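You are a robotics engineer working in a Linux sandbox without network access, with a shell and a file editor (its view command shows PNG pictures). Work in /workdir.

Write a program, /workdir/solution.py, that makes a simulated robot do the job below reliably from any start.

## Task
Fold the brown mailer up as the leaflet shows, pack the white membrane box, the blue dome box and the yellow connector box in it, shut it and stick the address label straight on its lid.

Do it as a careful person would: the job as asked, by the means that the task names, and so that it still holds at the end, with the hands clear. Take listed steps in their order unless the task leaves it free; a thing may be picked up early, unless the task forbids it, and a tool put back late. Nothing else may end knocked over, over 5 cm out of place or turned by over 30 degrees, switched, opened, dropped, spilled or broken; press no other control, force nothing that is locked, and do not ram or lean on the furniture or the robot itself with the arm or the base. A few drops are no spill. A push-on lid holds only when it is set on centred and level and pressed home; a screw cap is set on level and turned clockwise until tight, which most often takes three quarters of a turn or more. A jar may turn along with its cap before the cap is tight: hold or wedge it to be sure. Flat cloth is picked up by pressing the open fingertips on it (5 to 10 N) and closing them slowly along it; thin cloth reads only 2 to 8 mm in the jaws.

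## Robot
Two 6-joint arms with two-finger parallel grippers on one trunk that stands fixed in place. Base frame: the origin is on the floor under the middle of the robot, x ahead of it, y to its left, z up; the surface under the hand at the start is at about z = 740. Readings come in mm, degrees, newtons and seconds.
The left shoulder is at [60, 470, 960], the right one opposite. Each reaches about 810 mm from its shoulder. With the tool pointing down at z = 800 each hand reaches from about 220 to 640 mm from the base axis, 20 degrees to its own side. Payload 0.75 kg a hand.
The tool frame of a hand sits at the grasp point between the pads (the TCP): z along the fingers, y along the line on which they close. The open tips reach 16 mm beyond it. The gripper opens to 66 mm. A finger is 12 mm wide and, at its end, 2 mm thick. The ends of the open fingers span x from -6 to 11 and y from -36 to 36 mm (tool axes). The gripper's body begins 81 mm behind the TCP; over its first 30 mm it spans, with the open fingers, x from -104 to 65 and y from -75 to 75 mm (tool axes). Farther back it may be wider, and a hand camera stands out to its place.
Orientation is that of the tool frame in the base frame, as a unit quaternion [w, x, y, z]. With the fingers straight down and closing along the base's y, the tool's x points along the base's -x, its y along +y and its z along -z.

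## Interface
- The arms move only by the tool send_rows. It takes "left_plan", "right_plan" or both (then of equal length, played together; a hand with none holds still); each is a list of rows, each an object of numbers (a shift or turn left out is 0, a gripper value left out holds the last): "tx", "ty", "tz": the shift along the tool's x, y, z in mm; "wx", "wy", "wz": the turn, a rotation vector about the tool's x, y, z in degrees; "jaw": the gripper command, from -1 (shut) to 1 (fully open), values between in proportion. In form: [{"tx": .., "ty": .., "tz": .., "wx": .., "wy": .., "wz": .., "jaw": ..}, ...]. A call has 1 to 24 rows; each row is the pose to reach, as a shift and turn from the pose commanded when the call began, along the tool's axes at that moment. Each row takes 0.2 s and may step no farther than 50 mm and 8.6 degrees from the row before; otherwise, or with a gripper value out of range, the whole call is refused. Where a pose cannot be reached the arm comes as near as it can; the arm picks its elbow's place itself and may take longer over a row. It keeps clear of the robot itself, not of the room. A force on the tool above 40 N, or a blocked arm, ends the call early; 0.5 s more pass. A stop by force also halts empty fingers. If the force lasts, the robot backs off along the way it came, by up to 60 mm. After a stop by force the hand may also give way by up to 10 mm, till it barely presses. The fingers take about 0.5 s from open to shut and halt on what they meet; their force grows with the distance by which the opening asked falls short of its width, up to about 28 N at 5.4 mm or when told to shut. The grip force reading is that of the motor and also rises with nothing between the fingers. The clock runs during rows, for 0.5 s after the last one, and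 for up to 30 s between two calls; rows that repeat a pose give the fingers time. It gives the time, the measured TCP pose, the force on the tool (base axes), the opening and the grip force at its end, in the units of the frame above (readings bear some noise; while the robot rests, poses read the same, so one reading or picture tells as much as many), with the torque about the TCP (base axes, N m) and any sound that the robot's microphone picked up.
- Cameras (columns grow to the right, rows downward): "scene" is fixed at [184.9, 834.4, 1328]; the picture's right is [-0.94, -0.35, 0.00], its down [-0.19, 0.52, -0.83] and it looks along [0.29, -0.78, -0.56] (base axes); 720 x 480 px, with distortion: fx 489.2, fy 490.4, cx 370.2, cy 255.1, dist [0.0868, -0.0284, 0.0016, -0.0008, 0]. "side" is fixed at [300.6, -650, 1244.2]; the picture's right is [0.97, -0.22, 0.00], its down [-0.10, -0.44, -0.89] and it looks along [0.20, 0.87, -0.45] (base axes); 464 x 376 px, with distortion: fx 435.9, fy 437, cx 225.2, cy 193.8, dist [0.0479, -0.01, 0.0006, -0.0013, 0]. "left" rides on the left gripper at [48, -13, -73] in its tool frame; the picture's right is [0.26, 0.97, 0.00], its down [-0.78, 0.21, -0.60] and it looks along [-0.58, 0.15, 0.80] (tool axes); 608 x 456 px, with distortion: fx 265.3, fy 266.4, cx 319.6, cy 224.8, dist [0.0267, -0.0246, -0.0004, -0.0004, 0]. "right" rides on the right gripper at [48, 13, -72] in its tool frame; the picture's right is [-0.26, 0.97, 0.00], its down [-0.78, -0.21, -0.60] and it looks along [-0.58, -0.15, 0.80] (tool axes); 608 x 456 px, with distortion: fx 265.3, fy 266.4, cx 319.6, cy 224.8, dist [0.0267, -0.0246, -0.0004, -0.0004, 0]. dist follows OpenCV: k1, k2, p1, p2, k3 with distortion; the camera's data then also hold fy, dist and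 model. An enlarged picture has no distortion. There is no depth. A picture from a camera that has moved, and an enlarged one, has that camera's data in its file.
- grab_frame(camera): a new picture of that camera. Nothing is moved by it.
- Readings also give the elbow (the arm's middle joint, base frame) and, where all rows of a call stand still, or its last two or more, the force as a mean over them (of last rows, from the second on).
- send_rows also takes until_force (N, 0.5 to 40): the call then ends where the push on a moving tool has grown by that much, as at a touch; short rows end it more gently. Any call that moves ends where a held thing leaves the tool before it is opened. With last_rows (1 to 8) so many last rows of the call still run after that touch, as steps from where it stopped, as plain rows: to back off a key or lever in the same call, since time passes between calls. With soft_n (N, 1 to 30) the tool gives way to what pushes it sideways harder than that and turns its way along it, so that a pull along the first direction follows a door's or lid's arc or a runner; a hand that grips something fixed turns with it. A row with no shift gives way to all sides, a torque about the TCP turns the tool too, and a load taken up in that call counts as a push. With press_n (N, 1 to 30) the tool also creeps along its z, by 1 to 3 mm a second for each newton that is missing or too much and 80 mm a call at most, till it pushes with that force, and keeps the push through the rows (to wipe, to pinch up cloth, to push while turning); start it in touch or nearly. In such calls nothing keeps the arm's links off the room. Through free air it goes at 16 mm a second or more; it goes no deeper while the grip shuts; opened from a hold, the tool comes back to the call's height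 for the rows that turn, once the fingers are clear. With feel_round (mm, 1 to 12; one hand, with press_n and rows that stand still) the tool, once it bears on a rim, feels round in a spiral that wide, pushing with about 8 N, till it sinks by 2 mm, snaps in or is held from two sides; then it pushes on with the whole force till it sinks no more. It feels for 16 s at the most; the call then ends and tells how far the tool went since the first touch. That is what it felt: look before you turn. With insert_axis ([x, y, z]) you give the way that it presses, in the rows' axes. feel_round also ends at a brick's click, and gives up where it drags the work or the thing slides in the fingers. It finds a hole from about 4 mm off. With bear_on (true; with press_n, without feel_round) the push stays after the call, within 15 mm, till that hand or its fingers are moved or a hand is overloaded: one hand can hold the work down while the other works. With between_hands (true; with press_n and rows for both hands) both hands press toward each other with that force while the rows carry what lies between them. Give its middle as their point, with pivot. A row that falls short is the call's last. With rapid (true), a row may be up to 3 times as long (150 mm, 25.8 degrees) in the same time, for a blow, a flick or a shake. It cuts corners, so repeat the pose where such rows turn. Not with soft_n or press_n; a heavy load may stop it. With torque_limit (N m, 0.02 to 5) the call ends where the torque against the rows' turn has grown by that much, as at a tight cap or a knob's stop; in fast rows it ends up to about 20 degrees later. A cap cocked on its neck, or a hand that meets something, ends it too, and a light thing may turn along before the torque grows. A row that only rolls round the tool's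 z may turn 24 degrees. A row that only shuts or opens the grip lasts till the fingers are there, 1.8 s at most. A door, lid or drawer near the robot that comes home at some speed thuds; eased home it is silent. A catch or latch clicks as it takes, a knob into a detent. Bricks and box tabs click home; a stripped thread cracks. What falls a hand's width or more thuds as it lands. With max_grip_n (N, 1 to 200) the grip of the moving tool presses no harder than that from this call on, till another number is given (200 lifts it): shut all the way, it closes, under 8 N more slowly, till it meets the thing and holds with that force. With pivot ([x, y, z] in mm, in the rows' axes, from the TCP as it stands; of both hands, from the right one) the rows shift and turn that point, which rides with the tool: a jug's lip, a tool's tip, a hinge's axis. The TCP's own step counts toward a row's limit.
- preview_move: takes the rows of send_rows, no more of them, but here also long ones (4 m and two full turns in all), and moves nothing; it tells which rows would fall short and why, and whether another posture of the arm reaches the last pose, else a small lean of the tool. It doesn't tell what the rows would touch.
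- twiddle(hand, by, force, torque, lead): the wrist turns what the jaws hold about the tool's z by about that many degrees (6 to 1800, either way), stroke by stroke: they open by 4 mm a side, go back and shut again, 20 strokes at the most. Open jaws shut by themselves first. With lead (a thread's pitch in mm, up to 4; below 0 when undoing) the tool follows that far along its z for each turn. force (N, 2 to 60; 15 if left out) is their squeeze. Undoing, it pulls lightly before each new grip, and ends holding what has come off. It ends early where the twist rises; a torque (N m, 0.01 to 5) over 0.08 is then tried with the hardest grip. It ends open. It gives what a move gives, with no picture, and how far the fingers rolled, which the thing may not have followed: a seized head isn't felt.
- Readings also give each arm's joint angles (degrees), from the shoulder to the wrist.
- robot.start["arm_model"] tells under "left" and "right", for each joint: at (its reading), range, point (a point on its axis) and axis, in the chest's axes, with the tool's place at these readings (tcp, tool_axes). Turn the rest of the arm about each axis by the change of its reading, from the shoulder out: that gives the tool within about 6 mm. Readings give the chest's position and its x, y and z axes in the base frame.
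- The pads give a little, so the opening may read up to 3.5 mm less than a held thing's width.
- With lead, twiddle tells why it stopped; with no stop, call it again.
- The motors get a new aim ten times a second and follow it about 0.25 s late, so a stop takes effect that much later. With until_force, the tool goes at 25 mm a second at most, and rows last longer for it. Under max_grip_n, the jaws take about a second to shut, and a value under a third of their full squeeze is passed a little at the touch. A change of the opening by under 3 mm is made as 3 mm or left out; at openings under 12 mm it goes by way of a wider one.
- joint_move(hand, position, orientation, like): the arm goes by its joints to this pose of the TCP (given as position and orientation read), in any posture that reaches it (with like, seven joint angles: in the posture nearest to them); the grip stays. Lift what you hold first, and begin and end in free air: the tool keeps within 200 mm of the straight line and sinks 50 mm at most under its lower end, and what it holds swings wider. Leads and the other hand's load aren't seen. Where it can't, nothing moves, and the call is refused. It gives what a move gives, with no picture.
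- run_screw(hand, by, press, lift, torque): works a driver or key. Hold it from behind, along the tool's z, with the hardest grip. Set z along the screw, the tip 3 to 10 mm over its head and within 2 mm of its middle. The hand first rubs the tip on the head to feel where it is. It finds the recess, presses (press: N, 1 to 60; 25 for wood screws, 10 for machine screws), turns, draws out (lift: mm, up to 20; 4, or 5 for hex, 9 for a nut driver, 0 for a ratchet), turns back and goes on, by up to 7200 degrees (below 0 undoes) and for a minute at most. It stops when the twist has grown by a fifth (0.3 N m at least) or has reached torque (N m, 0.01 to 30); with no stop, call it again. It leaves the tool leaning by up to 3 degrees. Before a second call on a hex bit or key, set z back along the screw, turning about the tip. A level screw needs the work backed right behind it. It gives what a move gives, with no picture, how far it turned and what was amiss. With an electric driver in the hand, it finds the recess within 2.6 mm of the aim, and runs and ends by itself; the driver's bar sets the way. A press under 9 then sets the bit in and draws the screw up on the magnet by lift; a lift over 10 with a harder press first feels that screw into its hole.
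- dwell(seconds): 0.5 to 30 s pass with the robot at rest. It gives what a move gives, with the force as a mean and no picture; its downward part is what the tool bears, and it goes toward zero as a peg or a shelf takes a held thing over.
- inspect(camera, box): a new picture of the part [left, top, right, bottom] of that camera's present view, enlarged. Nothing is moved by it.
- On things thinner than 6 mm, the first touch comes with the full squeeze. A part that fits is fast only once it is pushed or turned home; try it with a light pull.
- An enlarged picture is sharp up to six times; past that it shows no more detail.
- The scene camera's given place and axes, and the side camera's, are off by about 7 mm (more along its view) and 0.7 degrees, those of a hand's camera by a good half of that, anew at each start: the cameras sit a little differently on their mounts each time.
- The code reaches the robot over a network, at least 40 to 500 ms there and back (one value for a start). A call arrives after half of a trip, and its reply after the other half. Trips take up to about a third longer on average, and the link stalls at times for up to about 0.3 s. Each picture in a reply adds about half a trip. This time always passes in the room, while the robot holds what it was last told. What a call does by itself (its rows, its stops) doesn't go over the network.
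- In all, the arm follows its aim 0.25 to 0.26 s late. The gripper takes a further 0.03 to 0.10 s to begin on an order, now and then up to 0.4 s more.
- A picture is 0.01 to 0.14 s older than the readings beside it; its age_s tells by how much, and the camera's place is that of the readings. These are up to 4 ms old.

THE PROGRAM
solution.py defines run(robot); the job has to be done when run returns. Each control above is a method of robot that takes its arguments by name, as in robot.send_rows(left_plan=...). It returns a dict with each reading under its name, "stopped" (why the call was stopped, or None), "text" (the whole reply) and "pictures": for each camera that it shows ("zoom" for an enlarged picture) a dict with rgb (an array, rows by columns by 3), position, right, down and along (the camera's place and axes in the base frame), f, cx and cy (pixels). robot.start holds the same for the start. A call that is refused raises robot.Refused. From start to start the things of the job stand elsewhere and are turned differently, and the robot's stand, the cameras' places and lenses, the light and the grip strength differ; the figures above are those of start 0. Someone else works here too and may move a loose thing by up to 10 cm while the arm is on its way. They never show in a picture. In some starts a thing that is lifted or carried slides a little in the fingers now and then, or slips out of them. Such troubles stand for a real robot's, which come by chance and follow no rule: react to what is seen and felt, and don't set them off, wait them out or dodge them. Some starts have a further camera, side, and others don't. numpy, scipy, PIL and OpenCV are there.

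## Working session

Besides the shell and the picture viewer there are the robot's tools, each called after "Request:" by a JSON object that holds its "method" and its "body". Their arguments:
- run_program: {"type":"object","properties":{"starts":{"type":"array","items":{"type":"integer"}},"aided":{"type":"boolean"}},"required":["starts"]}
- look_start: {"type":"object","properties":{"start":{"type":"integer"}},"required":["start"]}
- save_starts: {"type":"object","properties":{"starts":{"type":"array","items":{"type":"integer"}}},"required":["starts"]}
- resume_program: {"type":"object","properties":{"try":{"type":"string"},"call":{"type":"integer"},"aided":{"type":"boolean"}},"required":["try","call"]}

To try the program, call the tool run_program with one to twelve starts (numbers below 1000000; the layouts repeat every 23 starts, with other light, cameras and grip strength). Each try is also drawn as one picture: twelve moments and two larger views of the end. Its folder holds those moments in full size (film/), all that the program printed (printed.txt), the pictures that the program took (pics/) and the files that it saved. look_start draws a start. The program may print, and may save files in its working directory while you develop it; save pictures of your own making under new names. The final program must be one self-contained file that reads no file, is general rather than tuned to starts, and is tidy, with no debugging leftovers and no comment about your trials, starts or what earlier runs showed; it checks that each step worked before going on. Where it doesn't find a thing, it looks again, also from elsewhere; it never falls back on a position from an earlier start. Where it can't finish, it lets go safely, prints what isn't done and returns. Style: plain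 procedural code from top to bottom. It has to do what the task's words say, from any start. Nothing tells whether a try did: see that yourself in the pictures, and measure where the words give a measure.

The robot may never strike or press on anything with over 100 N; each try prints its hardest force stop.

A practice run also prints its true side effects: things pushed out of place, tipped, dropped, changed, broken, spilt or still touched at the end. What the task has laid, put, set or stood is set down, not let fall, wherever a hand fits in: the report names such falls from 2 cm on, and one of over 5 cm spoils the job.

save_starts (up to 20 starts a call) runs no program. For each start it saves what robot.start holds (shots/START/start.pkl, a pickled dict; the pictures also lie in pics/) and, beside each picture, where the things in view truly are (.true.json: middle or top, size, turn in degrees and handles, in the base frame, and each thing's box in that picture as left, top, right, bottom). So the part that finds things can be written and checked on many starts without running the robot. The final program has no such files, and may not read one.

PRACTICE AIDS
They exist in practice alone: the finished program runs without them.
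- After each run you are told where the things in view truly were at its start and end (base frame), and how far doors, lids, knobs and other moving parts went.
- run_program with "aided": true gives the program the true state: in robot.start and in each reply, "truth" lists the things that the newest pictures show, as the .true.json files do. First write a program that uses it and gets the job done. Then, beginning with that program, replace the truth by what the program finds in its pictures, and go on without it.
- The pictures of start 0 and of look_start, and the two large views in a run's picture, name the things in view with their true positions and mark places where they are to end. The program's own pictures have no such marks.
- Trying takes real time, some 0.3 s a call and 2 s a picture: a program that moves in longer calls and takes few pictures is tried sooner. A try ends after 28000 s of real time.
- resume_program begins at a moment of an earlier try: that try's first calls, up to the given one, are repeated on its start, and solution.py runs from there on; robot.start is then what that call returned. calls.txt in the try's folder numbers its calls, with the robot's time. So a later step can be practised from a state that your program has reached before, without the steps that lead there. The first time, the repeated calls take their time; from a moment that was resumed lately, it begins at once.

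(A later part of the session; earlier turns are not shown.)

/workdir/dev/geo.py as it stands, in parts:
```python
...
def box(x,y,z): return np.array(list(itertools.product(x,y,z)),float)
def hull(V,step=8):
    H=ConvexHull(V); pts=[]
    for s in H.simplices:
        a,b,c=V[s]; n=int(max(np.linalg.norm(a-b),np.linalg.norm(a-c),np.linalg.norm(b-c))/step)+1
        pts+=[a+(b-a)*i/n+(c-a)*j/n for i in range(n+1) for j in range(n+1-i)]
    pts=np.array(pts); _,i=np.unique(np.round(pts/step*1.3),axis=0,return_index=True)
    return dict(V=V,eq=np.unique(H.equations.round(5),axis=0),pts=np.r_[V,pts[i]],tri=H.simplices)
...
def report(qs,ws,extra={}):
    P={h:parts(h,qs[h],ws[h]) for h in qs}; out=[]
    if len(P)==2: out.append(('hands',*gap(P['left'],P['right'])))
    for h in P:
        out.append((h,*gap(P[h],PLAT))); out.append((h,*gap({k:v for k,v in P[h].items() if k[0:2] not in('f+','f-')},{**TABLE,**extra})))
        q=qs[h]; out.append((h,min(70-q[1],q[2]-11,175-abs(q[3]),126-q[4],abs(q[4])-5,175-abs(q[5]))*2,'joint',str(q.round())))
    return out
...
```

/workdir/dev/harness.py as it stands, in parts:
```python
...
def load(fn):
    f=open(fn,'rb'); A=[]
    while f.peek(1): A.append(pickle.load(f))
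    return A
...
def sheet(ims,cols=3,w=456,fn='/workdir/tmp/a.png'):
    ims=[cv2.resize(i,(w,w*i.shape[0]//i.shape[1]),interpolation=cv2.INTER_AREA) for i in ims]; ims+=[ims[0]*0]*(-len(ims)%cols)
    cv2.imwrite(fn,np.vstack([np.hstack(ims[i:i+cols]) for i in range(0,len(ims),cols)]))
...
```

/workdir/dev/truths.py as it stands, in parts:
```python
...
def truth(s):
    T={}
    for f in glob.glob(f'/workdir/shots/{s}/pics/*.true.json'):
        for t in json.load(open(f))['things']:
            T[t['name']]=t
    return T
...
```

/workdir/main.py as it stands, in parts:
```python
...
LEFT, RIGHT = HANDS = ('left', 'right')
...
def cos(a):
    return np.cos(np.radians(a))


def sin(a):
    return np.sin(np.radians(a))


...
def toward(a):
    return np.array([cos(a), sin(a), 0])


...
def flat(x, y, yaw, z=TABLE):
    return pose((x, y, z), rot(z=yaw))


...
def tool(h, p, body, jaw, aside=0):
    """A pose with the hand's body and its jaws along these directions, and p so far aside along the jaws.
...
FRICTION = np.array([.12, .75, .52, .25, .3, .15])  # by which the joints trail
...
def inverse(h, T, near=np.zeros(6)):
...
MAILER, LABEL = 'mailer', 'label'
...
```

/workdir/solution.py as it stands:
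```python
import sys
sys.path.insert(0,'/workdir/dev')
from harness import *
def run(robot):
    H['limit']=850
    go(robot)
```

```bash
cd /workdir; for s in 2 9; do echo "### $s"; awk '/== shut the lid/{f=1} f' runs/104_start$s/full.txt | sed -E 's/>send:206//' | cut -c1-150 | sed -n '1,200p' | awk 'NR>8' | head -62; done
```

```text
### 2
#588 753 shut:1453 l-36,134,165 e1,1,3 w36/0 366,110,742,-91,0
#589 755 shut:1455 l-37,112,149 e-0,-2,-4 w39/0 366,110,741,-91,0
#590 756 shut:1455 l-35,103,141 e1,0,2 w42/0  lid=-30 tuck=78
#591 757 shut:1455 l-34,95,126 e1,2,7 w39/0 F-1,1,7  lid=-32 tuck=118
#592 758 shut:1455 l-36,88,114 e-1,1,4 w24/0  lid=-41 tuck=141
#593 760 shut:1458 l-37,68,117 e-4,-1,-8 w17/4  lid=-25 tuck=153
#594 761 shut:1458 l-37,43,122 e-4,2,-4 w17/4  lid=-6 tuck=149
#595 762 stay:755 r88,-30,34 e0,-1,-2 w8/33 366,110,742,-91,0
#596 763 stay:755 r88,-30,35 e0,-0,-1 w36/0 365,111,741,-91,0
#597 764 rise:759 r87,-30,112 e-0,-0,-4 w36/0  back=92 lt=84
#598 765 shut:1460 r190,-37,147 e-0,3,-3 w36/0 365,111,742,-91,0
#599 767 shut:1463 l-37,10,112 e-4,4,3 w17/4 362,110,741,-91,0 lid=20
#600 768 shut:1463 l-35,-14,85 e-2,2,2 w18/5 364,108,741,-90,0 lid=53 tuck=152
#601 770 shut:1463 l-34,-22,62 e-1,0,-1 w19/7 364,107,741,-90,0 lid=74
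#602 772 shut:1465 l-30,-26,65 e-1,2,1 w29/5 F-2,4,6 365,105,741,-89,0 lid=71 tuck=127
#603 773 shut:1465 l-29,-30,65 e0,3,1 w37/3  lid=73 tuck=104
#604 774 shut:1465 l-30,-33,62 e0,1,1 w37/2  lid=79 tuck=99
#605 774 shut:1465 l-30,-33,56 e0,2,1 w36/1 365,105,742,-89,0 lid=85 tuck=94
#606 775 shut:1465 l-30,-34,51 e0,1,0 w36/1 F1,0,7 365,105,741,-89,0 lid=90 tuck=90
#607 777 stay:755 l-30,-34,51 e0,1,-0 w36/0 F4,-3,17 365,105,742,-89,0
#608 780 carry_out:1583>shut:1467 364,105,742,-89,0
#609 781 lift_off:770 l-31,-34,58 e-1,1,-0 w36/0 364,106,741,-89,0
#610 782 rise:759 l-29,-35,121 e1,-0,0 w36/0 
#611 784 shut:1469 l-221,0,90 e-1,0,0 w66/0 
#613 shut:1470 LOOK 0.99/415 was 2.8,2.6,-1.9 is -0.4,-1.7,-0.5 lbe=89-6 li=96-4 lo=89+4 lt=84+13 lid=~85 rt=79+12
== stick the label on #613 784s cpu 40
#614 786 take_label:1483 r335,-76,314 e-1,1,4 w66/0 
#615 788 take_label:1484 r427,58,169 e-1,1,-1 w66/0 
#616 take_label:1485 label ok 0.84 0.97/94 450,-310,-83 0.6,0.8,0.6
#617 790 take_label:1488 r470,67,184 e1,1,-1 w24/0 
#618 791 take_label:1489 r479,63,73 e0,0,-2 w24/0 
#619 792 take_label:1490 r446,73,74 e1,0,-1 w24/0 
#620 794 stay:755 r444,72,80 e-1,-0,5 w0/33 F-3,-3,7 
#621 795 take_label:1493 r442,68,89 e-0,-0,-2 w0/33 
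#622 798 take_label:1494 r437,56,130 e-0,-0,-0 w0/33 
#623 798 rise:759 r436,56,159 e-1,-1,-1 w0/33 
#625 801 stick_label:1507 r44,-15,162 e2,-3,-0 w0/32 
#627 stick_label:1508 LOOK 0.98/398 was -0.4,-1.7,-0.5 is 0.5,0.9,-0.3 lt=84+13 rbe=89+5 ri=100-10 ro=90+6 rt=79+12 tuck=90+4
#628 803 stick_label:1509 l-91,1,149 e-1,1,-1 w66/0 
#629 804 stick_label:1510 r43,-13,97 e1,-1,0 w0/32 
#632 807 stick_label:1512 r48,-14,59 e-1,-2,1 w0/33 362,104,741,-86,0 lid=88 tuck=92
#633 808 bear:764 l2,0,60 e-2,0,0 w20/0 
#634 810 bear:765 l5,2,52 e1,2,0 w20/0 363,104,741,-86,0
#635 810 bear:766 l5,2,52 e-0,-0,-0 w20/0 
#636 812 stick_label:1515 r48,-12,61 e-1,-0,-1 w12/0  lid=90 ri=97 rt=82 tuck=90
#637 814 stick_label:1516 r72,-22,59 e-1,-1,-2 w12/0 
#638 815 stick_label:1517 r131,-47,112 e-1,-1,-0 w12/0 
#639 816 lift_off:770 l6,2,61 e1,-0,-0 w20/0  lid=79 tuck=98
#640 817 rise:759 l6,1,123 e1,-1,0 w20/0 
#641 818 bear:764 l22,-15,61 e-0,-3,1 w52/0  lid=82 tuck=97
#642 819 bear:765 l23,-13,53 e1,-1,1 w51/0  lid=88 tuck=91
#643 820 bear:766 l23,-13,53 e0,-0,-0 w51/0 
#644 821 lift_off:770 l24,-13,60 e1,0,-1 w52/0 363,103,741,-86,0 lid=81 tuck=97
#645 822 rise:759 l24,-14,125 e1,-1,2 w52/0  lid=72 tuck=102
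#646 823 bear:764 l22,16,63 e-0,4,3 w51/0  lid=74
#647 824 bear:765 l23,15,55 e1,3,3 w51/0  lid=86 tuck=93
#648 825 bear:766 l22,15,54 e-0,-0,-1 w51/0 
#649 826 lift_off:770 l23,16,61 e1,1,-2 w52/0  lid=77 tuck=100
#650 827 rise:759 l23,15,125 e0,0,0 w52/0 
#651 829 stick_label:1522 l-150,3,170 e-0,3,0 w66/0 
#653 stick_label:1523 LOOK 0.99/397 was 1.5,3.9,-3.3 is 0.7,1.3,0.7 lt=83+13 lw=91-4 rbe=89+5 ri=97-7 rt=82+10 tuck=100-4
#654 830 stay:755 l-153,13,170 e-0,1,-0 w66/0 
### 9
#623 773 shut:1453 l-39,128,167 e-2,-2,3 w36/0 367,111,741,-87,0
#624 774 shut:1455 l-36,107,151 e0,-4,-3 w39/0  tuck=60
#625 775 shut:1455 l-34,99,142 e2,-1,2 w43/0  lid=-27 tuck=76
#626 777 shut:1455 l-34,92,127 e1,2,7 w40/0  lid=-29 tuck=116
#627 778 shut:1455 l-35,87,116 e0,2,5 w24/0 F-4,2,5  lid=-38 tuck=139
#628 779 shut:1458 l-36,67,119 e-3,-1,-7 w18/4  lid=-23 tuck=149
#629 781 shut:1458 l-36,44,124 e-3,3,-2 w17/4 367,111,741,-86,0 lid=-6 tuck=144
#630 782 stay:755 r89,-28,37 e-1,1,1 w8/30 
#631 782 stay:755 r88,-30,37 e-2,-1,1 w36/0  rt=80
#632 784 rise:759 r92,-29,111 e2,0,-5 w36/0 
#633 785 shut:1460 r190,-41,149 e-0,-1,-1 w36/0 366,111,741,-86,0 back=92
#634 786 shut:1463 l-35,9,112 e-2,3,2 w17/4 367,110,741,-86,0 lid=23
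#635 788 shut:1463 l-34,-18,80 e-1,-2,-3 w19/7 368,109,741,-86,0 lid=59
#636 790 shut:1463 l-34,-24,62 e-1,-2,-2 w18/6 368,110,741,-85,0 lid=75
#637 792 shut:1465 l-28,-27,64 e1,1,-0 w29/3 371,107,741,-85,0 tuck=110
#638 793 shut:1465 l-29,-31,64 e1,2,-0 w36/1 371,108,741,-85,0 tuck=101
#639 794 shut:1465 l-29,-33,60 e1,2,-1 w36/1  lid=81 tuck=98
#640 795 shut:1465 l-30,-33,55 e0,2,-0 w36/1  lid=86 tuck=94
#641 795 shut:1465 l-29,-34,51 e1,1,0 w36/1  lid=89 tuck=90
#642 797 stay:755 l-30,-34,49 e-0,1,-2 w36/0 F0,0,21 370,109,741,-85,0 lid=91 tuck=88
#643 800 carry_out:1583>shut:1467 
#644 801 lift_off:770 l-30,-33,57 e-0,2,-2 w36/0 
#645 802 rise:759 l-30,-35,121 e0,0,-0 w36/0 
#646 804 shut:1469 l-222,-0,87 e-2,-0,-3 w66/0 
#648 shut:1470 LOOK 1.00/365 was -2.3,1.0,-1.5 is -0.4,-1.5,0.0 lt=85+12 lid=~86 ri=100-10 rt=80+14
== stick the label on #648 804s cpu 41
#649 807 take_label:1483 r328,-111,314 e-1,-0,4 w66/0 
#650 808 take_label:1484 r502,-60,172 e-0,1,0 w66/0 
#651 take_label:1485 label ok 0.81 0.97/94 377,-389,-103 -1.5,-1.9,-0.4
#652 810 take_label:1488 r535,-73,186 e-0,0,1 w24/0 
#653 811 take_label:1489 r545,-78,73 e1,2,-2 w24/0 
#654 813 take_label:1490 r517,-58,75 e0,-1,-1 w24/0 
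#655 814 stay:755 r519,-55,78 e2,3,3 w0/30 
#656 816 take_label:1493 r513,-61,89 e0,-1,-1 w0/30 
#657 818 take_label:1494 r503,-70,130 e0,-2,-0 w0/30 
#658 819 rise:759 r502,-65,161 e-0,4,0 w0/30 
#660 822 stick_label:1507 r45,-12,160 e3,-0,-2 w0/29 
#662 stick_label:1508 LOOK 1.00/367 was -0.4,-1.5,0.0 is 0.4,-0.1,-0.0 lt=85+12 ri=100-10 ro=90+11 rt=80+16 rw=92-4 tuck=89+6
#663 824 stick_label:1509 l-92,-0,149 e-2,-0,-1 w66/0 
#664 824 stick_label:1510 r43,-11,99 e1,1,1 w0/30 
#667 828 stick_label:1512 r49,-14,59 e-0,-2,2 w0/30 F-3,-5,6 371,109,741,-84,0 lid=87 tuck=92
#668 829 bear:764 l7,-2,59 e3,-2,-1 w20/0 
#669 830 bear:765 l6,-2,52 e2,-2,0 w20/0 372,109,741,-84,0
#670 831 bear:766 l6,-2,52 e-0,0,0 w20/0  lid=89 tuck=91
#671 832 stick_label:1515 r48,-12,61 e-1,-0,-0 w11/0  ri=94 rt=85
#672 834 stick_label:1516 r72,-23,59 e0,-2,-2 w12/0 
#673 835 stick_label:1517 r133,-49,107 e0,-4,-5 w12/0 
#674 836 lift_off:770 l7,-1,59 e1,1,-1 w20/0 
#675 837 rise:759 l7,-0,122 e1,1,-0 w20/0 
#676 838 bear:764 l21,-14,60 e-1,-2,-0 w52/0 
#677 840 bear:765 l23,-12,53 e1,-0,1 w52/0 
#678 840 bear:766 l23,-13,52 e-0,-0,-1 w52/0 
#679 842 lift_off:770 l24,-12,61 e0,-0,-0 w52/0 
#680 842 rise:759 l24,-12,122 e1,-0,-1 w52/0 
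#681 843 bear:764 l21,13,58 e-1,1,-2 w52/0 
#682 845 bear:765 l22,12,52 e0,0,-0 w52/0 
#683 846 bear:766 l22,12,51 e-0,-0,-1 w52/0  lid=92 tuck=88
#684 846 lift_off:770 l22,12,59 e0,-0,-0 w52/0 
#685 847 rise:759 l22,12,120 e-0,0,-1 w52/0 
#686 849 stick_label:1522 l-151,-3,169 e-1,-3,-1 w66/0 
#688 stick_label:1523 LOOK 0.99/379 was -1.6,-0.1,-1.0 is -0.5,0.2,0.4 lo=89+4 lt=85+14 lid=92-8 ro=89+6 rt=85+11 rw=92-6
#689 850 stay:755 l-151,-0,167 e-2,-3,-3 w66/0 
```

```bash
cd /workdir; for s in 1 2 7 9 11; do echo "### $s"; grep -E "heard" runs/104_start$s/full.txt | sed -E 's/>send:206//' | cut -c1-170; awk '/== shut the lid/{f=1} f' runs/104_start$s/full.txt | sed -E 's/>send:206//' | grep -A7 -m1 "stay:755 l" | cut -c1-170; done; grep -h heard runs/103*/full.txt | cut -c1-150; cat runs/104_start9/printed.txt | tail -30 | cut -c1-600
```

```text
### 1
#398 533 lock_side:1263 l-90,-10,21 e-0,-2,-1 w9/20 F2,-3,25 376,45,741,-78,0 li=99 lt=81 heard: click
#435 577 lock_side:1264 r90,-9,21 e-0,-1,3 w8/33 F-4,-7,36  ri=99 rt=82 heard: click
#597 774 stay:755 l-31,-35,49 e-1,-0,-2 w36/1 F2,-3,13 358,109,741,-87,0
#598 777 carry_out:1583>shut:1467 358,110,741,-87,0
#599 778 lift_off:770 l-30,-34,59 e-0,1,0 w36/0 357,110,741,-87,0 lid=82 tuck=96
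#600 779 rise:759 l-32,-35,122 e-2,-0,1 w36/0  lid=79 tuck=98
#601 781 shut:1469 l-222,-3,91 e-2,-3,1 w66/0 
#603 shut:1470 LOOK 0.99/365 was 2.0,-0.6,-1.5 is -0.4,-2.5,-0.7 li=97-7 lt=82+13 lid=~80 rt=80+13
#603 TROUBLE the lid springs open shut:1472
#604 782 stay:755 l-224,3,89 e-2,-2,-1 w66/0 
### 2
#409 545 lock_side:1264 l-95,-3,19 e-5,5,1 w8/33 F-1,4,34  li=97 lt=84 heard: click
#445 587 lock_side:1264 r90,-8,21 e0,-0,3 w8/33 F-3,-3,35  ri=99 rt=81 heard: click
#607 777 stay:755 l-30,-34,51 e0,1,-0 w36/0 F4,-3,17 365,105,742,-89,0
#608 780 carry_out:1583>shut:1467 364,105,742,-89,0
#609 781 lift_off:770 l-31,-34,58 e-1,1,-0 w36/0 364,106,741,-89,0
#610 782 rise:759 l-29,-35,121 e1,-0,0 w36/0 
#611 784 shut:1469 l-221,0,90 e-1,0,0 w66/0 
#613 shut:1470 LOOK 0.99/415 was 2.8,2.6,-1.9 is -0.4,-1.7,-0.5 lbe=89-6 li=96-4 lo=89+4 lt=84+13 lid=~85 rt=79+12
== stick the label on #613 784s cpu 40
#614 786 take_label:1483 r335,-76,314 e-1,1,4 w66/0 
### 7
#413 640 lock_side:1263 l-92,-8,20 e-2,0,-2 w8/26 F0,-0,23 382,41,741,-78,0 li=97 lt=84 heard: click
#448 688 lock_side:1264 r91,-8,15 e1,-0,-3 w8/26 F1,0,24  ri=93 rt=88 heard: click
#611 919 stay:755 l-31,-35,50 e-1,-0,-1 w36/0 F1,-2,18 
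#612 922 carry_out:1583>shut:1467 
#613 924 lift_off:770 l-31,-35,58 e-1,-0,-1 w36/0 360,109,741,-87,0
#614 925 rise:759 l-30,-34,120 e0,1,-1 w36/0 
#615 926 shut:1469>anchor:177 l-29,-35,120 e1,-0,-0 w36/0 
#616 928 shut:1469 l-220,-0,91 e-0,-0,1 w66/0 
#618 shut:1470 LOOK 0.98/376 was 6.6,2.1,-1.5 is 0.6,-1.0,-0.2 li=95-6 lt=84+15 lid=~86 ro=89+12 rt=88-44
== stick the label on #618 928s cpu 38
### 9
#444 569 lock_side:1264 l-89,-9,19 e1,-1,1 w8/30 F-1,-1,32 377,44,741,-77,0 li=95 lt=85 heard: click
#479 609 lock_side:1263 r90,-10,21 e-0,-2,-1 w8/30 F-0,1,26 361,107,741,-91,0 ri=99 rt=82 heard: click
#642 797 stay:755 l-30,-34,49 e-0,1,-2 w36/0 F0,0,21 370,109,741,-85,0 lid=91 tuck=88
#643 800 carry_out:1583>shut:1467 
#644 801 lift_off:770 l-30,-33,57 e-0,2,-2 w36/0 
#645 802 rise:759 l-30,-35,121 e0,0,-0 w36/0 
#646 804 shut:1469 l-222,-0,87 e-2,-0,-3 w66/0 
#648 shut:1470 LOOK 1.00/365 was -2.3,1.0,-1.5 is -0.4,-1.5,0.0 lt=85+12 lid=~86 ri=100-10 rt=80+14
== stick the label on #648 804s cpu 41
#649 807 take_label:1483 r328,-111,314 e-1,-0,4 w66/0 
### 11
#436 608 lock_side:1263 l-91,-5,25 e-1,3,3 w8/25 F-0,1,27 382,42,741,-79,0 li=100 lt=81 heard: click
#471 651 lock_side:1263 r88,-9,22 e-2,-1,-0 w8/26 F-0,2,27 363,102,741,-91,0 ri=100 rt=81 heard: click
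#632 859 stay:755 l-31,-35,48 e-1,-0,-3 w36/0 F1,-2,14 368,107,741,-87,0 lid=91 tuck=88
#633 863 carry_out:1583>shut:1467 
#634 864 lift_off:770 l-30,-35,57 e0,-0,-2 w36/0 367,107,741,-87,0
#635 865 rise:759 l-30,-33,123 e0,2,2 w36/0 
#636 866 shut:1469 l-220,-2,88 e0,-2,-2 w66/0 
#638 shut:1470 LOOK 1.00/427 was 1.0,3.5,-0.7 is -0.3,0.3,0.1 lbe=89-7 lo=89+5 lt=88+6 lid=~85 ri=93-8 rt=86+18
== stick the label on #638 866s cpu 36
#639 870 take_label:1483 r331,-91,310 e-3,1,-0 w66/0 
#346 453 left_side:1245>lock_side:1208 l-90,-8,19 e-0,-0,3 w8/26  li=90 lt=91 stopped: stopped in row 4 (left hand): the force on the tool passed its 
#346 left_side:1245>lock_side:1208 l-90,-8,19 e-0,-0,3 w8/26 stopped: stopped in row 4 (left hand): the force on the tool passed its limit at 40 N (th
#382 494 right_side:1253>lock_side:1207 r90,-9,21 e-0,-1,-1 w8/28 F-1,-3,27 354,103,741,-91,0 ri=99 rt=82 heard: click
#382 right_side:1253>lock_side:1207 r90,-9,21 e-0,-1,-1 w8/28 F-1,-3,27 heard: click
```

```bash
cd /workdir; python3 - <<'P'
import json,glob
f=sorted(glob.glob('shots/9/pics/*.true.json'))[0]
d=json.load(open(f))
for t in (d if isinstance(d,list) else d.get('things',d)):
    print(json.dumps(t)[:420])
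P
```

```text
{"name": "brown mailer", "centre": [452.0, -23.0, 741.0], "size": [186.0, 97.0, 3.0], "yaw": 65.0, "tilt": 0, "foot_top_z": [740.0, 743.0], "box": [103, 67, 247, 162]}
{"name": "white membrane box", "centre": [603.0, 128.0, 748.0], "size": [100.0, 56.0, 16.0], "yaw": 100.0, "tilt": 0, "foot_top_z": [740.0, 756.0], "box": [232, 224, 288, 256]}
{"name": "brown mailer inside", "top": [448.0, -21.0, 743.0], "size": [142.0, 70.0], "yaw": 65.0}
{"name": "blue dome box", "centre": [431.0, 232.0, 748.0], "size": [62.0, 36.0, 16.0], "yaw": -153.0, "tilt": 0, "foot_top_z": [740.0, 756.0], "box": [326, 152, 355, 195]}
{"name": "yellow connector box", "centre": [329.0, 284.0, 748.0], "size": [56.0, 30.0, 16.0], "yaw": 141.0, "tilt": 0, "foot_top_z": [740.0, 756.0], "box": [374, 97, 422, 141]}
{"name": "address label", "centre": [377.0, -387.0, 815.0], "size": [76.0, 44.0, 0.0], "yaw": -103.0, "tilt": 0, "foot_top_z": [815.0, 816.0]}
{"name": "brown mailer left wall top", "centre": [391.0, -155.0, 741.0], "moves": "turns", "axis": [-0.91, 0.42, 0.0], "pivot": [392.0, -152.0, 741.0], "now": 0.0, "shut_open": [90.0, 0.0], "box": [63, 37, 85, 101]}
{"name": "brown mailer left inner wall", "centre": [380.0, -180.0, 741.0], "handles": [[373.0, -195.0, 741.0]], "moves": "turns", "axis": [-0.91, 0.42, 0.0], "pivot": [390.0, -158.0, 741.0], "now": 0.0, "shut_open": [90.0, 0.0], "box": [28, 10, 82, 99]}
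{"name": "brown mailer left outer wall", "centre": [403.0, -130.0, 741.0], "moves": "turns", "axis": [-0.91, 0.42, 0.0], "pivot": [413.0, -107.0, 741.0], "now": -0.0, "shut_open": [90.0, 0.0], "box": [67, 37, 126, 125]}
{"name": "brown mailer left back ear", "centre": [341.0, -93.0, 741.0], "handles": [[337.0, -109.0, 741.0]], "moves": "turns", "axis": [-0.91, 0.42, 0.0], "pivot": [347.0, -74.0, 741.0], "now": 0.0, "shut_open": [90.0, 0.0], "box": [93, 19, 140, 68]}
{"name": "brown mailer left front ear", "centre": [471.0, -153.0, 741.0], "handles": [[461.0, -166.0, 741.0]], "moves": "turns", "axis": [-0.91, 0.42, 0.0], "pivot": [481.0, -135.0, 741.0], "now": -0.0, "shut_open": [90.0, 0.0], "box": [69, 109, 105, 150]}
{"name": "brown mailer left lid wing", "centre": [278.0, -52.0, 741.0], "handles": [[263.0, -62.0, 741.0]], "moves": "turns", "axis": [-0.91, 0.42, 0.0], "pivot": [288.0, -38.0, 741.0], "now": 0.0, "shut_open": [90.0, 0.0], "box": [125, -50, 176, 38]}
{"name": "brown mailer back wall", "centre": [385.0, 8.0, 741.0], "moves": "turns", "axis": [0.42, 0.91, 0.0], "pivot": [408.0, -2.0, 741.0], "now": -0.0, "shut_open": [90.0, 0.0], "box": [127, 34, 263, 156]}
{"name": "brown mailer front wall", "centre": [518.0, -53.0, 741.0], "moves": "turns", "axis": [-0.42, -0.91, 0.0], "pivot": [496.0, -43.0, 741.0], "now": 0.0, "shut_open": [90.0, 0.0], "box": [97, 126, 151, 161]}
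{"name": "brown mailer lid", "centre": [320.0, 38.0, 741.0], "moves": "turns", "axis": [0.42, 0.91, 0.0], "pivot": [363.0, 18.0, 741.0], "now": -0.0, "shut_open": [90.0, 0.0], "box": [146, -40, 298, 128]}
{"name": "label feeder", "centre": [436.0, -401.0, 777.0], "size": [120.0, 118.0, 75.0], "yaw": -103.0, "tilt": 0, "foot_top_z": [740.0, 815.0], "box": [-56, 46, -24, 131]}
```

```bash
cd /workdir; python3 - <<'P'
import sys; sys.path.insert(0,'dev')
from harness import *
ims=[]
for s in (9,2):
    d=f'runs/104_start{s}'
    for r in load(d+'/views.pkl')[-8:]:
        print(s,r['n'],r['hand'],r['where'],r['truth'].get(LABEL),r['truth'].get(MAILER))
    R=load(d+'/views.pkl')
    ims+=[cv2.imread(d+'/v%03d.png'%R[k]['n']) for k in (-7,-4,-2)]
sheet(ims,3,520)
P
```

```text
9 651 right stick_label:1506>take_label:1485 (377.0, -387.0, 815.0, -103.0, 0) (370.0, 109.0, 741.0, -85.0, 0)
9 659 right stick_label:1506>take_label:1496 (364.0, -373.0, 891.0, -103.0, 24) (370.0, 109.0, 741.0, -85.0, 0)
9 661 left stick_label:1508>look:714 (370.0, 89.0, 888.0, -84.0, 26) (370.0, 109.0, 741.0, -85.0, 0)
9 662 right stick_label:1508>look:714 (370.0, 89.0, 887.0, -84.0, 27) (370.0, 109.0, 741.0, -85.0, 0)
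9 665 left carry_out:1583>stick_label:1511 (370.0, 91.0, 824.0, -84.0, 29) (370.0, 109.0, 741.0, -85.0, 0)
9 666 right carry_out:1583>stick_label:1511 (371.0, 92.0, 825.0, -84.0, 26) (370.0, 109.0, 741.0, -85.0, 0)
9 687 left stick_label:1523>look:714 (371.0, 88.0, 790.0, -86.0, 3) (372.0, 109.0, 741.0, -84.0, 0)
9 688 right stick_label:1523>look:714 (371.0, 88.0, 790.0, -86.0, 3) (372.0, 109.0, 741.0, -84.0, 0)
2 616 right stick_label:1506>take_label:1485 (448.0, -313.0, 815.0, -84.0, 0) (364.0, 106.0, 741.0, -89.0, 0)
2 624 right stick_label:1506>take_label:1496 (432.0, -307.0, 888.0, -83.0, 23) (364.0, 106.0, 741.0, -89.0, 0)
2 626 left stick_label:1508>look:714 (363.0, 82.0, 889.0, -88.0, 27) (364.0, 106.0, 741.0, -89.0, 0)
2 627 right stick_label:1508>look:714 (363.0, 82.0, 888.0, -88.0, 28) (364.0, 106.0, 741.0, -89.0, 0)
2 630 left carry_out:1583>stick_label:1511 (367.0, 85.0, 822.0, -87.0, 30) (364.0, 106.0, 741.0, -89.0, 0)
2 631 right carry_out:1583>stick_label:1511 (367.0, 85.0, 823.0, -88.0, 28) (364.0, 106.0, 741.0, -89.0, 0)
2 652 left stick_label:1523>look:714 (368.0, 83.0, 802.0, -89.0, 12) (363.0, 103.0, 741.0, -86.0, 0)
2 653 right stick_label:1523>look:714 (368.0, 83.0, 802.0, -89.0, 12) (363.0, 103.0, 741.0, -86.0, 0)
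```

View /workdir/tmp/a.png

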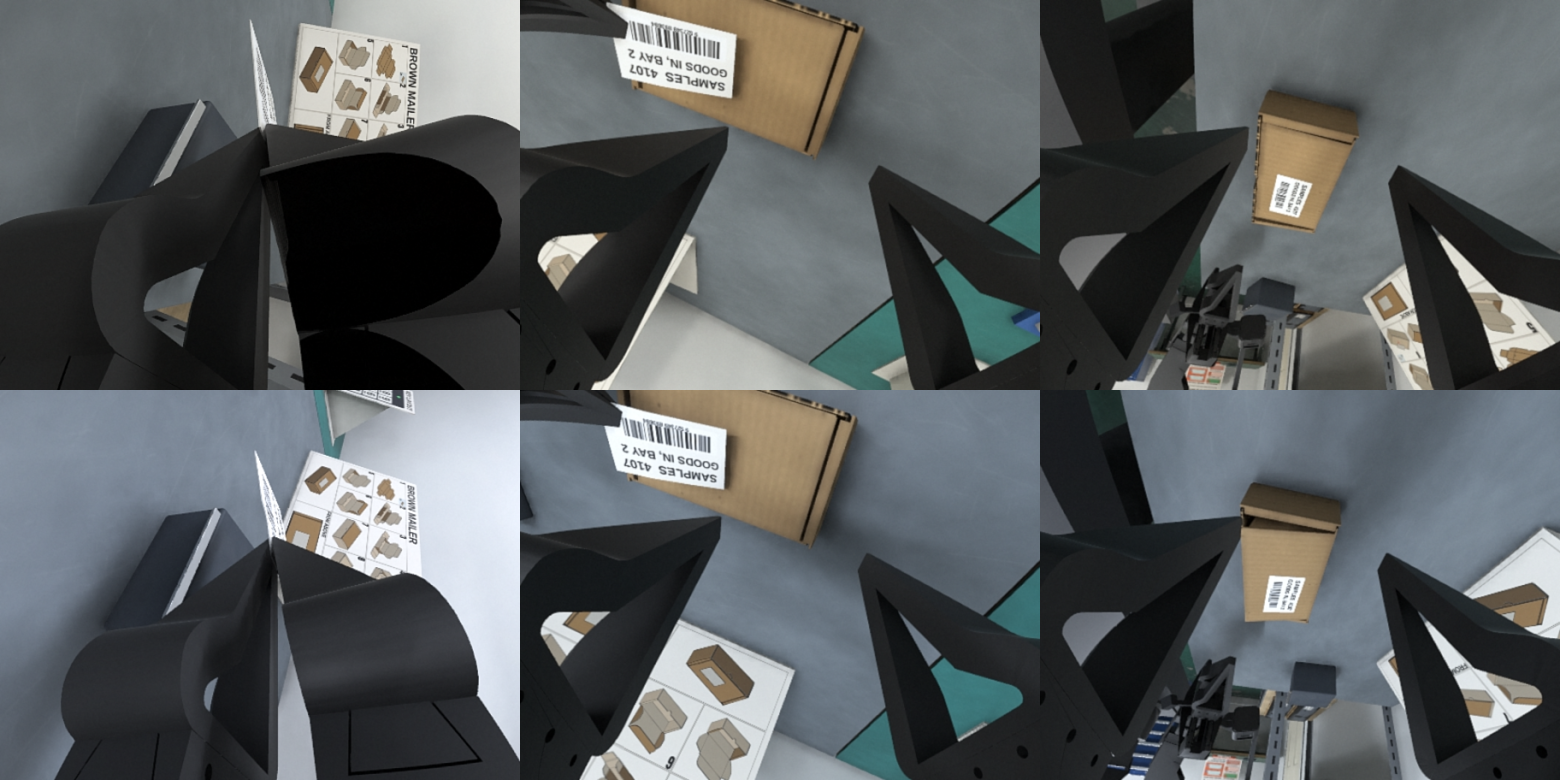

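```bash
cd /workdir
cat dev/dry2.py; sed -n 1,60p dev/geo.py; python3 - <<'P'
import json,glob,pickle
st=pickle.load(open('/workdir/shots/0/start.pkl','rb'))
print([j['range'] for j in st['arm_model']['right']['joints']] if 'joints' in st['arm_model']['right'] else st['arm_model']['right'])
for s in range(23):
    L=None
    for f in glob.glob(f'/workdir/shots/{s}/pics/*.true.json'):
        d=json.load(open(f))
        for t in (d if isinstance(d,list) else d.get('things',d)):
            if t['name']=='address label': L=t
    print(s,L and (L['centre'][:2],L['yaw']),end='; ')
P
grep -B3 -A1 -m1 TROUBLE runs/104_start7/full.txt | cut -c1-250 | tail -0; for s in 7 11; do grep -m4 take_label runs/104_start$s/full.txt | cut -c1-200;grep -m1 "take_label.*reach" runs/104_start$s/full.txt | cut -c1-300; done
```

```text
"dry run of main.py on a perfect robot: clearances and limits only.  usage: dry2.py starts first last"
import sys,os,pickle,re,traceback
sys.path[:0]=['/workdir/dev','/workdir']; os.chdir('/workdir/tmp')
import geo,truths,main
from main import *
SEEN={}
class Fake:
    Refused=OSError
    def __init__(self,s):
        self.s=s; self.start=pickle.load(open(f'/workdir/shots/{s}/start.pkl','rb')); self.on=False
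        self.q={h:np.delete(self.start[h+'_joint angles'],2) for h in HANDS}; self.c={h:links(h,self.q[h])[2] for h in HANDS}; self.w={h:66 for h in HANDS}; self.t=0
    def rep(self):
        r={'t':self.t,'stopped':None,'text':''}
        for h in HANDS:
            T=links(h,self.q[h])[2]; r[h+'_joint angles']=list(np.insert(self.q[h],2,0)); r[h+'_position']=T[:3,3]; r[h+'_orientation']=geo.quat(T[:3,:3]); r[h+'_gripper_width']=max(self.w[h],2.5); r[h+'_contact_force']=[0,0,0]; r[h+'_grip_force']=20
        return r
    def check(self,W):
        ln=tuple(f'{f.name}:{f.lineno}' for f in traceback.extract_stack() if 'main.py' in f.filename and f.name not in('play','step','move','swing','stay','rise'))[-2:]
        bad=[f'{w[0]} {w[2]}-{w[3]} {w[1]:.0f}' for w in W.values() if w[1]<(14 if w[2]=="joint" else 22 if w[3]=="platform" else 8)]
        key=lambda b:(ln,re.sub(r'\[.*','',b) if 'joint' in b else b.rsplit(' ',1)[0]); val=lambda b:float(b.split()[-1])
        bad=[b for b in bad if val(b)<SEEN.get(key(b),99)-5]; SEEN.update({key(b):val(b) for b in bad})
        if bad: print(self.s,'>'.join(ln),*[re.sub(r'\.? +',' ',b) for b in bad],sep=' | ')
    def joint_move(self,hand,position,orientation,**k):
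        self.c[hand]=geo.read({'h_position':position,'h_orientation':orientation},'h'); self.q[hand]=inverse(hand,self.c[hand]@TIP,self.q[hand]); self.t+=1; return self.rep()
    def send_rows(self,**k):
        Hs=[h for h in HANDS if h+'_plan' in k]; c0=dict(self.c); W={}; n=len(k[Hs[0]+'_plan'])
        for i in range(n):
            for h in Hs:
                r=k[h+'_plan'][i]; self.c[h]=c0[h]@pose([r['tx'],r['ty'],r['tz']],rot(r['wx'],r['wy'],r['wz']))
                q=inverse(h,self.c[h]@TIP,self.q[h]); q=q+sag(h,q)-give(h,q,S['push'][h]); self.q[h]=np.clip(self.q[h],q-FRICTION,q+FRICTION)
                if 'jaw' in r: self.w[h]=33*(r['jaw']+1)
            if self.on and (n-1-i)%2==0:
              for j,w in enumerate(geo.report(self.q,self.w,{**geo.card(S[MAILER],S['angles']),**self.extra})):
                if j not in W or w[1]<W[j][1]: W[j]=w
        self.check(W); self.t+=.2*n+.8; return self.rep()
    def dwell(self,seconds): self.t+=seconds; return self.rep()
def locate(name,views,z,near=None):
    if near is not None and (near is not S[MAILER] or name!=LABEL): S[name]=near
    return True
main.locate=locate; main.look=lambda *a,**k:None; main.snap=lambda h:None; main.holds=lambda n:True
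_prise=main.prise
def look(*g,**k):
    if traceback.extract_stack()[-2].name=='prise': n=list(g[0])[0]; S['angles'][n]+=18 if S['angles'][n]<33 else 0
main.look=look
for n in ('label_held',): setattr(main,n,lambda *a,**k:True)
FEED=geo.hull(geo.box((-60,60),(0,119),(-75,0)),40)
for s in eval(sys.argv[1]):
    f=Fake(s); begin(f); T=truths.truth(s)
    for n,m in {'brown mailer':MAILER,'white membrane box':WHITE,'blue dome box':BLUE,'yellow connector box':YELLOW,'address label':LABEL}.items(): S[m]=flat(*T[n]['centre'][:2],T[n]['yaw'],815 if m==LABEL else 740)
    S['bare']=(abs(MAP-(480,30))<(230,490)).all(-1); f.extra={'feeder':(FEED,S[LABEL])}
    for i,(what,do,*a) in enumerate(STEPS[:int(sys.argv[3])]):
        if i==0: continue
        f.on=i>=int(sys.argv[2]); do(*a)
        if i==1 and f.on: print(s,'parked',[S[n][:2,3].round().tolist() for n in BOXES])
    print(s,'time',round(f.t))
"offline clearance model"
from kin import *
from scipy.spatial import ConvexHull
import itertools
def box(x,y,z): return np.array(list(itertools.product(x,y,z)),float)
def hull(V,step=8):
    H=ConvexHull(V); pts=[]
    for s in H.simplices:
        a,b,c=V[s]; n=int(max(np.linalg.norm(a-b),np.linalg.norm(a-c),np.linalg.norm(b-c))/step)+1
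        pts+=[a+(b-a)*i/n+(c-a)*j/n for i in range(n+1) for j in range(n+1-i)]
    pts=np.array(pts); _,i=np.unique(np.round(pts/step*1.3),axis=0,return_index=True)
    return dict(V=V,eq=np.unique(H.equations.round(5),axis=0),pts=np.r_[V,pts[i]],tri=H.simplices)
FING={s:hull(np.r_[box((-1,9),(0,2*s),(16.5,)),box((-20,29),(3*s,27*s),(-50,)),box((-18,18),(5*s,27*s),(-72,))],5) for s in (1,-1)}
BODY={'rail':hull(np.r_[box((-25,20),(-75,75),(-72,-96)),box((35,),(-20,20),(-92,-96))]),'motor':hull(box((-38,18),(-17,17),(-96,-132))),
 'd405':hull(np.r_[box((-105,),(-23,23),(-95,)),box((-114,),(-23,23),(-117,)),box((-70,),(-23,23),(-135,)),box((-40,),(-15,15),(-112,-132))]),'wrist':hull(box((-32,28),(-30,30),(-132,-222)),12)}
CAM={h:hull(box((47,67),(s*3,s*23),(-72,-94))) for h,s in SIDE.items()}
FORE=hull(box((0,320),(-32,32),(-22,22)),20)
def parts(h,q,w):
    T=fk(h,q); P={k:(v,T) for k,v in BODY.items()}; P['cam']=(CAM[h],T)
    for s in (1,-1): P['f%+d'%s]=(FING[s],T@pose([0,s*w/2,0],np.eye(3)))
    R=rot('z',SIDE[h]*q[0])@rot('y',q[1]); P['fore']=(FORE,pose(SHOULDER[h]+R@[59.55,0,300],R@rot('y',q[2]-90)))
    return P
def d1(a,b):
    D=np.linalg.inv(b[1])@a[1]; p=a[0]['pts']@D[:3,:3].T+D[:3,3]; e=b[0]['eq']
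    return (p@e[:,:3].T+e[:,3]).max(1).min()
def gap(A,B):
    best=(1e9,'','')
    for n,a in A.items():
        ca=a[1][:3,:3]@a[0]['V'].mean(0)+a[1][:3,3]; ra=np.linalg.norm(a[0]['V']-a[0]['V'].mean(0),axis=1).max()
        for m,b in B.items():
            cb=b[1][:3,:3]@b[0]['V'].mean(0)+b[1][:3,3]; rb=np.linalg.norm(b[0]['V']-b[0]['V'].mean(0),axis=1).max()
            if np.linalg.norm(ca-cb)-ra-rb>min(best[0],60): continue
            d=d1(a,b) if rb>300 else min(d1(a,b),d1(b,a))
            if d<best[0]: best=(d,n,m)
    return best
PLAT={'platform':(hull(box((-300,170),(-600,600),(795,833)),400),np.eye(4))}
TABLE={'table':(hull(box((200,900),(-600,600),(700,740)),400),np.eye(4))}
def report(qs,ws,extra={}):
    P={h:parts(h,qs[h],ws[h]) for h in qs}; out=[]
    if len(P)==2: out.append(('hands',*gap(P['left'],P['right'])))
    for h in P:
        out.append((h,*gap(P[h],PLAT))); out.append((h,*gap({k:v for k,v in P[h].items() if k[0:2] not in('f+','f-')},{**TABLE,**extra})))
        q=qs[h]; out.append((h,min(70-q[1],q[2]-11,175-abs(q[3]),126-q[4],abs(q[4])-5,175-abs(q[5]))*2,'joint',str(q.round())))
    return out
from boxmodel import PANELS,frames
CARD={n:hull(np.array([(x,y,z) for x,y in v[3] for z in (-1.5,1.5)]),10) for n,v in PANELS.items()}
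def card(M,ang): return {n:(CARD[n],M@F) for n,F in frames(ang).items()}
{'at': [64.31, 42.21, 0.0, 29.89, 0.15, 108.9, 64.01], 'range': [[-175.0, 175.0], [-104.0, 70.0], [0.0, 0.0], [2.0, 178.0], [-175.0, 175.0], [-105.0, 126.0], [-175.0, 175.0]], 'point': [[60.0, -470.0, -48.1], [60.0, -470.0, 0.0], [60.0, -470.0, 0.0], [166.5, -248.6, 182.2], [249.0, -77.1, 243.7], [290.3, 8.6, 274.4], [289.2, 7.1, 169.7]], 'axis': [[0.0, 0.0, 1.0], [-0.9012, 0.4335, 0.0], [0.0, 0.0, 0.0], [-0.9012, 0.4335, 0.0], [0.4125, 0.8575, 0.3073], [-0.9015, 0.4328, 0.0025], [-0.0098, -0.0147, -0.9998]], 'slides': [False, False, False, False, False, False, False], 'tcp': [288.4, 5.7, 74.7], 'tool_axes': [[-0.9999, -0.0051, 0.0091], [-0.0052, 0.9999, -0.0146], [-0.009, -0.0147, -0.9999]]}
0 ([510.0, -199.0], -97.0); 1 ([534.0, -313.0], -93.0); 2 ([448.0, -313.0], -84.0); 3 ([513.0, -253.0], -101.0); 4 ([296.0, -261.0], -85.0); 5 ([427.0, -260.0], -81.0); 6 ([396.0, -384.0], -73.0); 7 ([298.0, -356.0], -114.0); 8 ([423.0, -205.0], -67.0); 9 ([377.0, -387.0], -103.0); 10 ([361.0, -313.0], -105.0); 11 ([586.0, -211.0], -129.0); 12 ([299.0, -358.0], -80.0); 13 ([389.0, -201.0], -102.0); 14 ([390.0, -335.0], -106.0); 15 ([297.0, -247.0], -121.0); 16 ([404.0, -292.0], -110.0); 17 ([431.0, -264.0], -127.0); 18 ([392.0, -356.0], -75.0); 19 ([434.0, -215.0], -87.0); 20 ([359.0, -267.0], -77.0); 21 ([307.0, -271.0], -107.0); 22 ([585.0, -258.0], -83.0); #619 930 take_label:1483>anchor:177 r187,-37,152 e1,1,2 w36/0 
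#620 933 take_label:1483>send:206 r334,-85,312 e-1,-1,2 w66/0 
#621 934 take_label:1484>send:206 r476,-108,171 e2,-0,-0 w66/0 
#622 take_label:1485 label ok 0.86 0.96/93 295,-356,-114 0.4,-0.6,0.4
#624 938 take_label:1489>send:206 r497,-130,155 e-6,4,79 w24/0  right hand out of reach, approached as far as the arm can: row 2 (row 2: the arm would meet the robot's body; short by 27.0 mm and 8.0 degrees)
#639 870 take_label:1483>send:206 r331,-91,310 e-3,1,-0 w66/0 
#640 872 take_label:1484>send:206 r351,157,176 e0,-0,-3 w66/0 
#641 take_label:1485 label ok 0.90 0.97/94 583,-212,-129 0.6,0.1,0.2
#642 874 take_label:1488>send:206 r352,154,183 e-1,1,-2 w24/0 
#643 875 take_label:1489>send:206 r355,150,159 e-3,6,83 w24/0  right hand out of reach, approached as far as the arm can: row 1 (row 1: the arm can't take that pose from this posture; short by 6.0 mm and 1.0 degrees)
```

```bash
cd /workdir; cat > tmp/lab.py <<'P'
import sys; sys.path[:0]=['/workdir/dev','/workdir']
import geo,truths,main
from main import *
FEED=geo.hull(geo.box((-60,60),(0,119),(-75,0)),20)
def nip(T,away,slope,az,s): return T @ tool(RIGHT, (27, -12, .3) + away * toward(az), toward(az) * cos(slope) + Z * sin(slope), s*Z)
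for st in (7,15,21,4,12,10,11,17,16,14,9,6,8,22,0):
    t=truths.truth(st)['address label']; T=flat(*t['centre'][:2],t['yaw'],815)
    print(st,t['centre'][:2],t['yaw'])
    for s in (1,):
      for az in (-12,-22):
        o=[]
        for slope in (22,30,38,46):
            W=[]
            for away in (0,22):
                q=inverse(RIGHT,nip(T,away,slope,az,s)); r=geo.report({RIGHT:q},{RIGHT:24},{'feeder':(FEED,T)}); W.append([r[0][1],r[1][1]])
            W=np.min(W,0); o.append('%d: p%.0f f%.0f [%s]'%(slope,*W,','.join('%.0f'%x for x in q[1:])))
        print('  ',s,az,' | '.join(o))
P
python3 tmp/lab.py
```

```text
7 [298.0, -356.0] -114.0
   1 -12 22: p2 f39 [31,164,88,66,-107] | 30: p1 f43 [20,167,91,60,-98] | 38: p1 f43 [9,168,92,52,-85] | 46: p7 f46 [-1,167,89,42,-69]
   1 -22 22: p-14 f39 [38,171,100,70,-121] | 30: p-17 f42 [24,173,107,64,-109] | 38: p-12 f43 [8,174,110,53,-93] | 46: p-4 f44 [-5,172,106,39,-73]
15 [297.0, -247.0] -121.0
   1 -12 22: p-13 f39 [42,172,166,101,-98] | 30: p-15 f43 [24,173,169,76,-94] | 38: p-10 f43 [8,171,169,51,-90] | 46: p-3 f46 [-2,167,168,30,-86]
   1 -22 22: p-18 f39 [41,172,-157,98,-77] | 30: p-19 f42 [23,173,-161,75,-84] | 38: p-18 f43 [8,171,-162,51,-90] | 46: p-6 f44 [-2,167,-159,30,-97]
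21 [307.0, -271.0] -107.0
   1 -12 22: p13 f39 [31,165,115,74,-106] | 30: p28 f43 [20,166,118,62,-95] | 38: p28 f43 [9,165,117,49,-83] | 46: p29 f46 [1,163,111,36,-68]
   1 -22 22: p8 f39 [37,170,134,87,-111] | 30: p6 f42 [22,171,140,70,-100] | 38: p7 f43 [8,170,141,50,-88] | 46: p10 f44 [-1,167,136,33,-75]
4 [296.0, -261.0] -85.0
   1 -12 22: p39 f39 [28,149,85,68,-87] | 30: p40 f43 [21,151,84,60,-80] | 38: p43 f43 [13,151,82,53,-71] | 46: p48 f46 [8,151,77,45,-59]
   1 -22 22: p23 f39 [29,157,98,69,-96] | 30: p29 f42 [19,158,99,60,-87] | 38: p39 f43 [11,158,97,50,-76] | 46: p48 f44 [4,157,91,40,-62]
12 [299.0, -358.0] -80.0
   1 -12 22: p55 f39 [30,137,57,74,-79] | 30: p55 f43 [24,140,56,68,-74] | 38: p55 f43 [17,142,55,62,-68] | 46: p56 f46 [12,143,52,56,-61]
   1 -22 22: p35 f39 [29,144,64,71,-83] | 30: p37 f42 [22,146,64,65,-78] | 38: p42 f43 [15,148,62,59,-71] | 46: p48 f44 [8,149,60,52,-62]
10 [361.0, -313.0] -105.0
   1 -12 22: p40 f39 [28,151,97,68,-90] | 30: p58 f43 [20,152,97,59,-81] | 38: p68 f43 [13,152,94,49,-71] | 46: p72 f46 [7,151,87,40,-58]
   1 -22 22: p27 f39 [29,158,113,71,-97] | 30: p44 f42 [19,159,114,59,-88] | 38: p56 f43 [11,158,111,47,-77] | 46: p64 f44 [5,156,104,36,-63]
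11 [586.0, -211.0] -129.0
   1 -12 22: p156 f39 [35,121,152,46,-78] | 30: p160 f43 [32,119,146,33,-71] | 38: p177 f43 [29,115,132,21,-57] | 46: p188 f46 [28,111,95,13,-19]
   1 -22 22: p141 f39 [35,123,173,45,-87] | 30: p149 f42 [31,121,171,32,-85] | 38: p164 f43 [28,117,167,18,-81] | 46: p180 f44 [27,112,137,5,-50]
17 [431.0, -264.0] -127.0
   1 -12 22: p40 f39 [28,154,153,70,-91] | 30: p59 f43 [20,153,152,54,-86] | 38: p78 f43 [14,150,149,38,-80] | 46: p94 f46 [10,146,139,23,-68]
   1 -22 22: p33 f39 [28,156,174,72,-90] | 30: p53 f42 [20,155,174,55,-89] | 38: p70 f43 [13,152,174,37,-88] | 46: p86 f44 [9,148,171,21,-85]
16 [404.0, -292.0] -110.0
   1 -12 22: p58 f39 [28,148,111,67,-87] | 30: p71 f43 [21,149,110,56,-79] | 38: p87 f43 [15,148,105,45,-68] | 46: p101 f46 [10,145,96,35,-54]
   1 -22 22: p37 f39 [28,155,129,70,-93] | 30: p58 f42 [20,155,129,56,-85] | 38: p72 f43 [13,153,125,43,-75] | 46: p88 f44 [8,150,115,30,-61]
14 [390.0, -335.0] -106.0
   1 -12 22: p60 f39 [29,145,93,68,-84] | 30: p71 f43 [22,146,92,59,-76] | 38: p86 f43 [15,146,88,50,-66] | 46: p99 f46 [11,145,81,42,-54]
   1 -22 22: p37 f39 [28,153,108,68,-91] | 30: p56 f42 [20,153,108,58,-83] | 38: p72 f43 [13,153,104,47,-72] | 46: p84 f44 [8,151,96,37,-58]
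9 [377.0, -387.0] -103.0
   1 -12 22: p60 f39 [30,140,77,70,-79] | 30: p71 f43 [23,142,75,63,-73] | 38: p83 f43 [17,142,72,56,-65] | 46: p91 f46 [12,142,67,49,-55]
   1 -22 22: p37 f39 [28,148,88,68,-86] | 30: p53 f42 [21,149,87,60,-78] | 38: p67 f43 [14,149,84,52,-69] | 46: p81 f44 [9,149,78,44,-57]
6 [396.0, -384.0] -73.0
   1 -12 22: p164 f39 [40,109,54,85,-63] | 30: p165 f43 [35,112,51,79,-60] | 38: p165 f43 [30,114,48,73,-56] | 46: p164 f46 [25,116,44,67,-51]
   1 -22 22: p142 f39 [36,118,61,80,-66] | 30: p148 f42 [31,120,58,73,-62] | 38: p150 f43 [26,121,55,67,-57] | 46: p151 f44 [22,123,50,61,-50]
8 [423.0, -205.0] -67.0
   1 -12 22: p191 f39 [41,105,71,76,-56] | 30: p195 f43 [37,106,66,70,-51] | 38: p198 f43 [33,107,61,64,-45] | 46: p199 f46 [30,107,54,59,-37]
   1 -22 22: p177 f39 [38,115,80,70,-60] | 30: p180 f42 [33,115,76,63,-54] | 38: p184 f43 [29,115,69,57,-46] | 46: p190 f44 [26,115,61,51,-37]
22 [585.0, -258.0] -83.0
   1 -12 22: p205 f39 [53,78,73,75,-39] | 30: p211 f43 [50,79,67,70,-34] | 38: p216 f43 [47,79,59,66,-27] | 46: p225 f46 [44,78,51,63,-20]
   1 -22 22: p201 f39 [48,90,82,67,-44] | 30: p206 f42 [44,90,75,61,-37] | 38: p219 f43 [42,89,66,56,-29] | 46: p221 f44 [40,88,56,53,-18]
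0 [510.0, -199.0] -97.0
   1 -12 22: p174 f39 [37,115,101,59,-61] | 30: p180 f43 [33,115,94,51,-52] | 38: p190 f43 [30,113,85,44,-41] | 46: p193 f46 [28,111,71,39,-26]
   1 -22 22: p158 f39 [35,123,117,56,-68] | 30: p162 f42 [30,122,111,46,-60] | 38: p172 f43 [27,120,100,37,-47] | 46: p182 f44 [25,117,82,30,-28]
```

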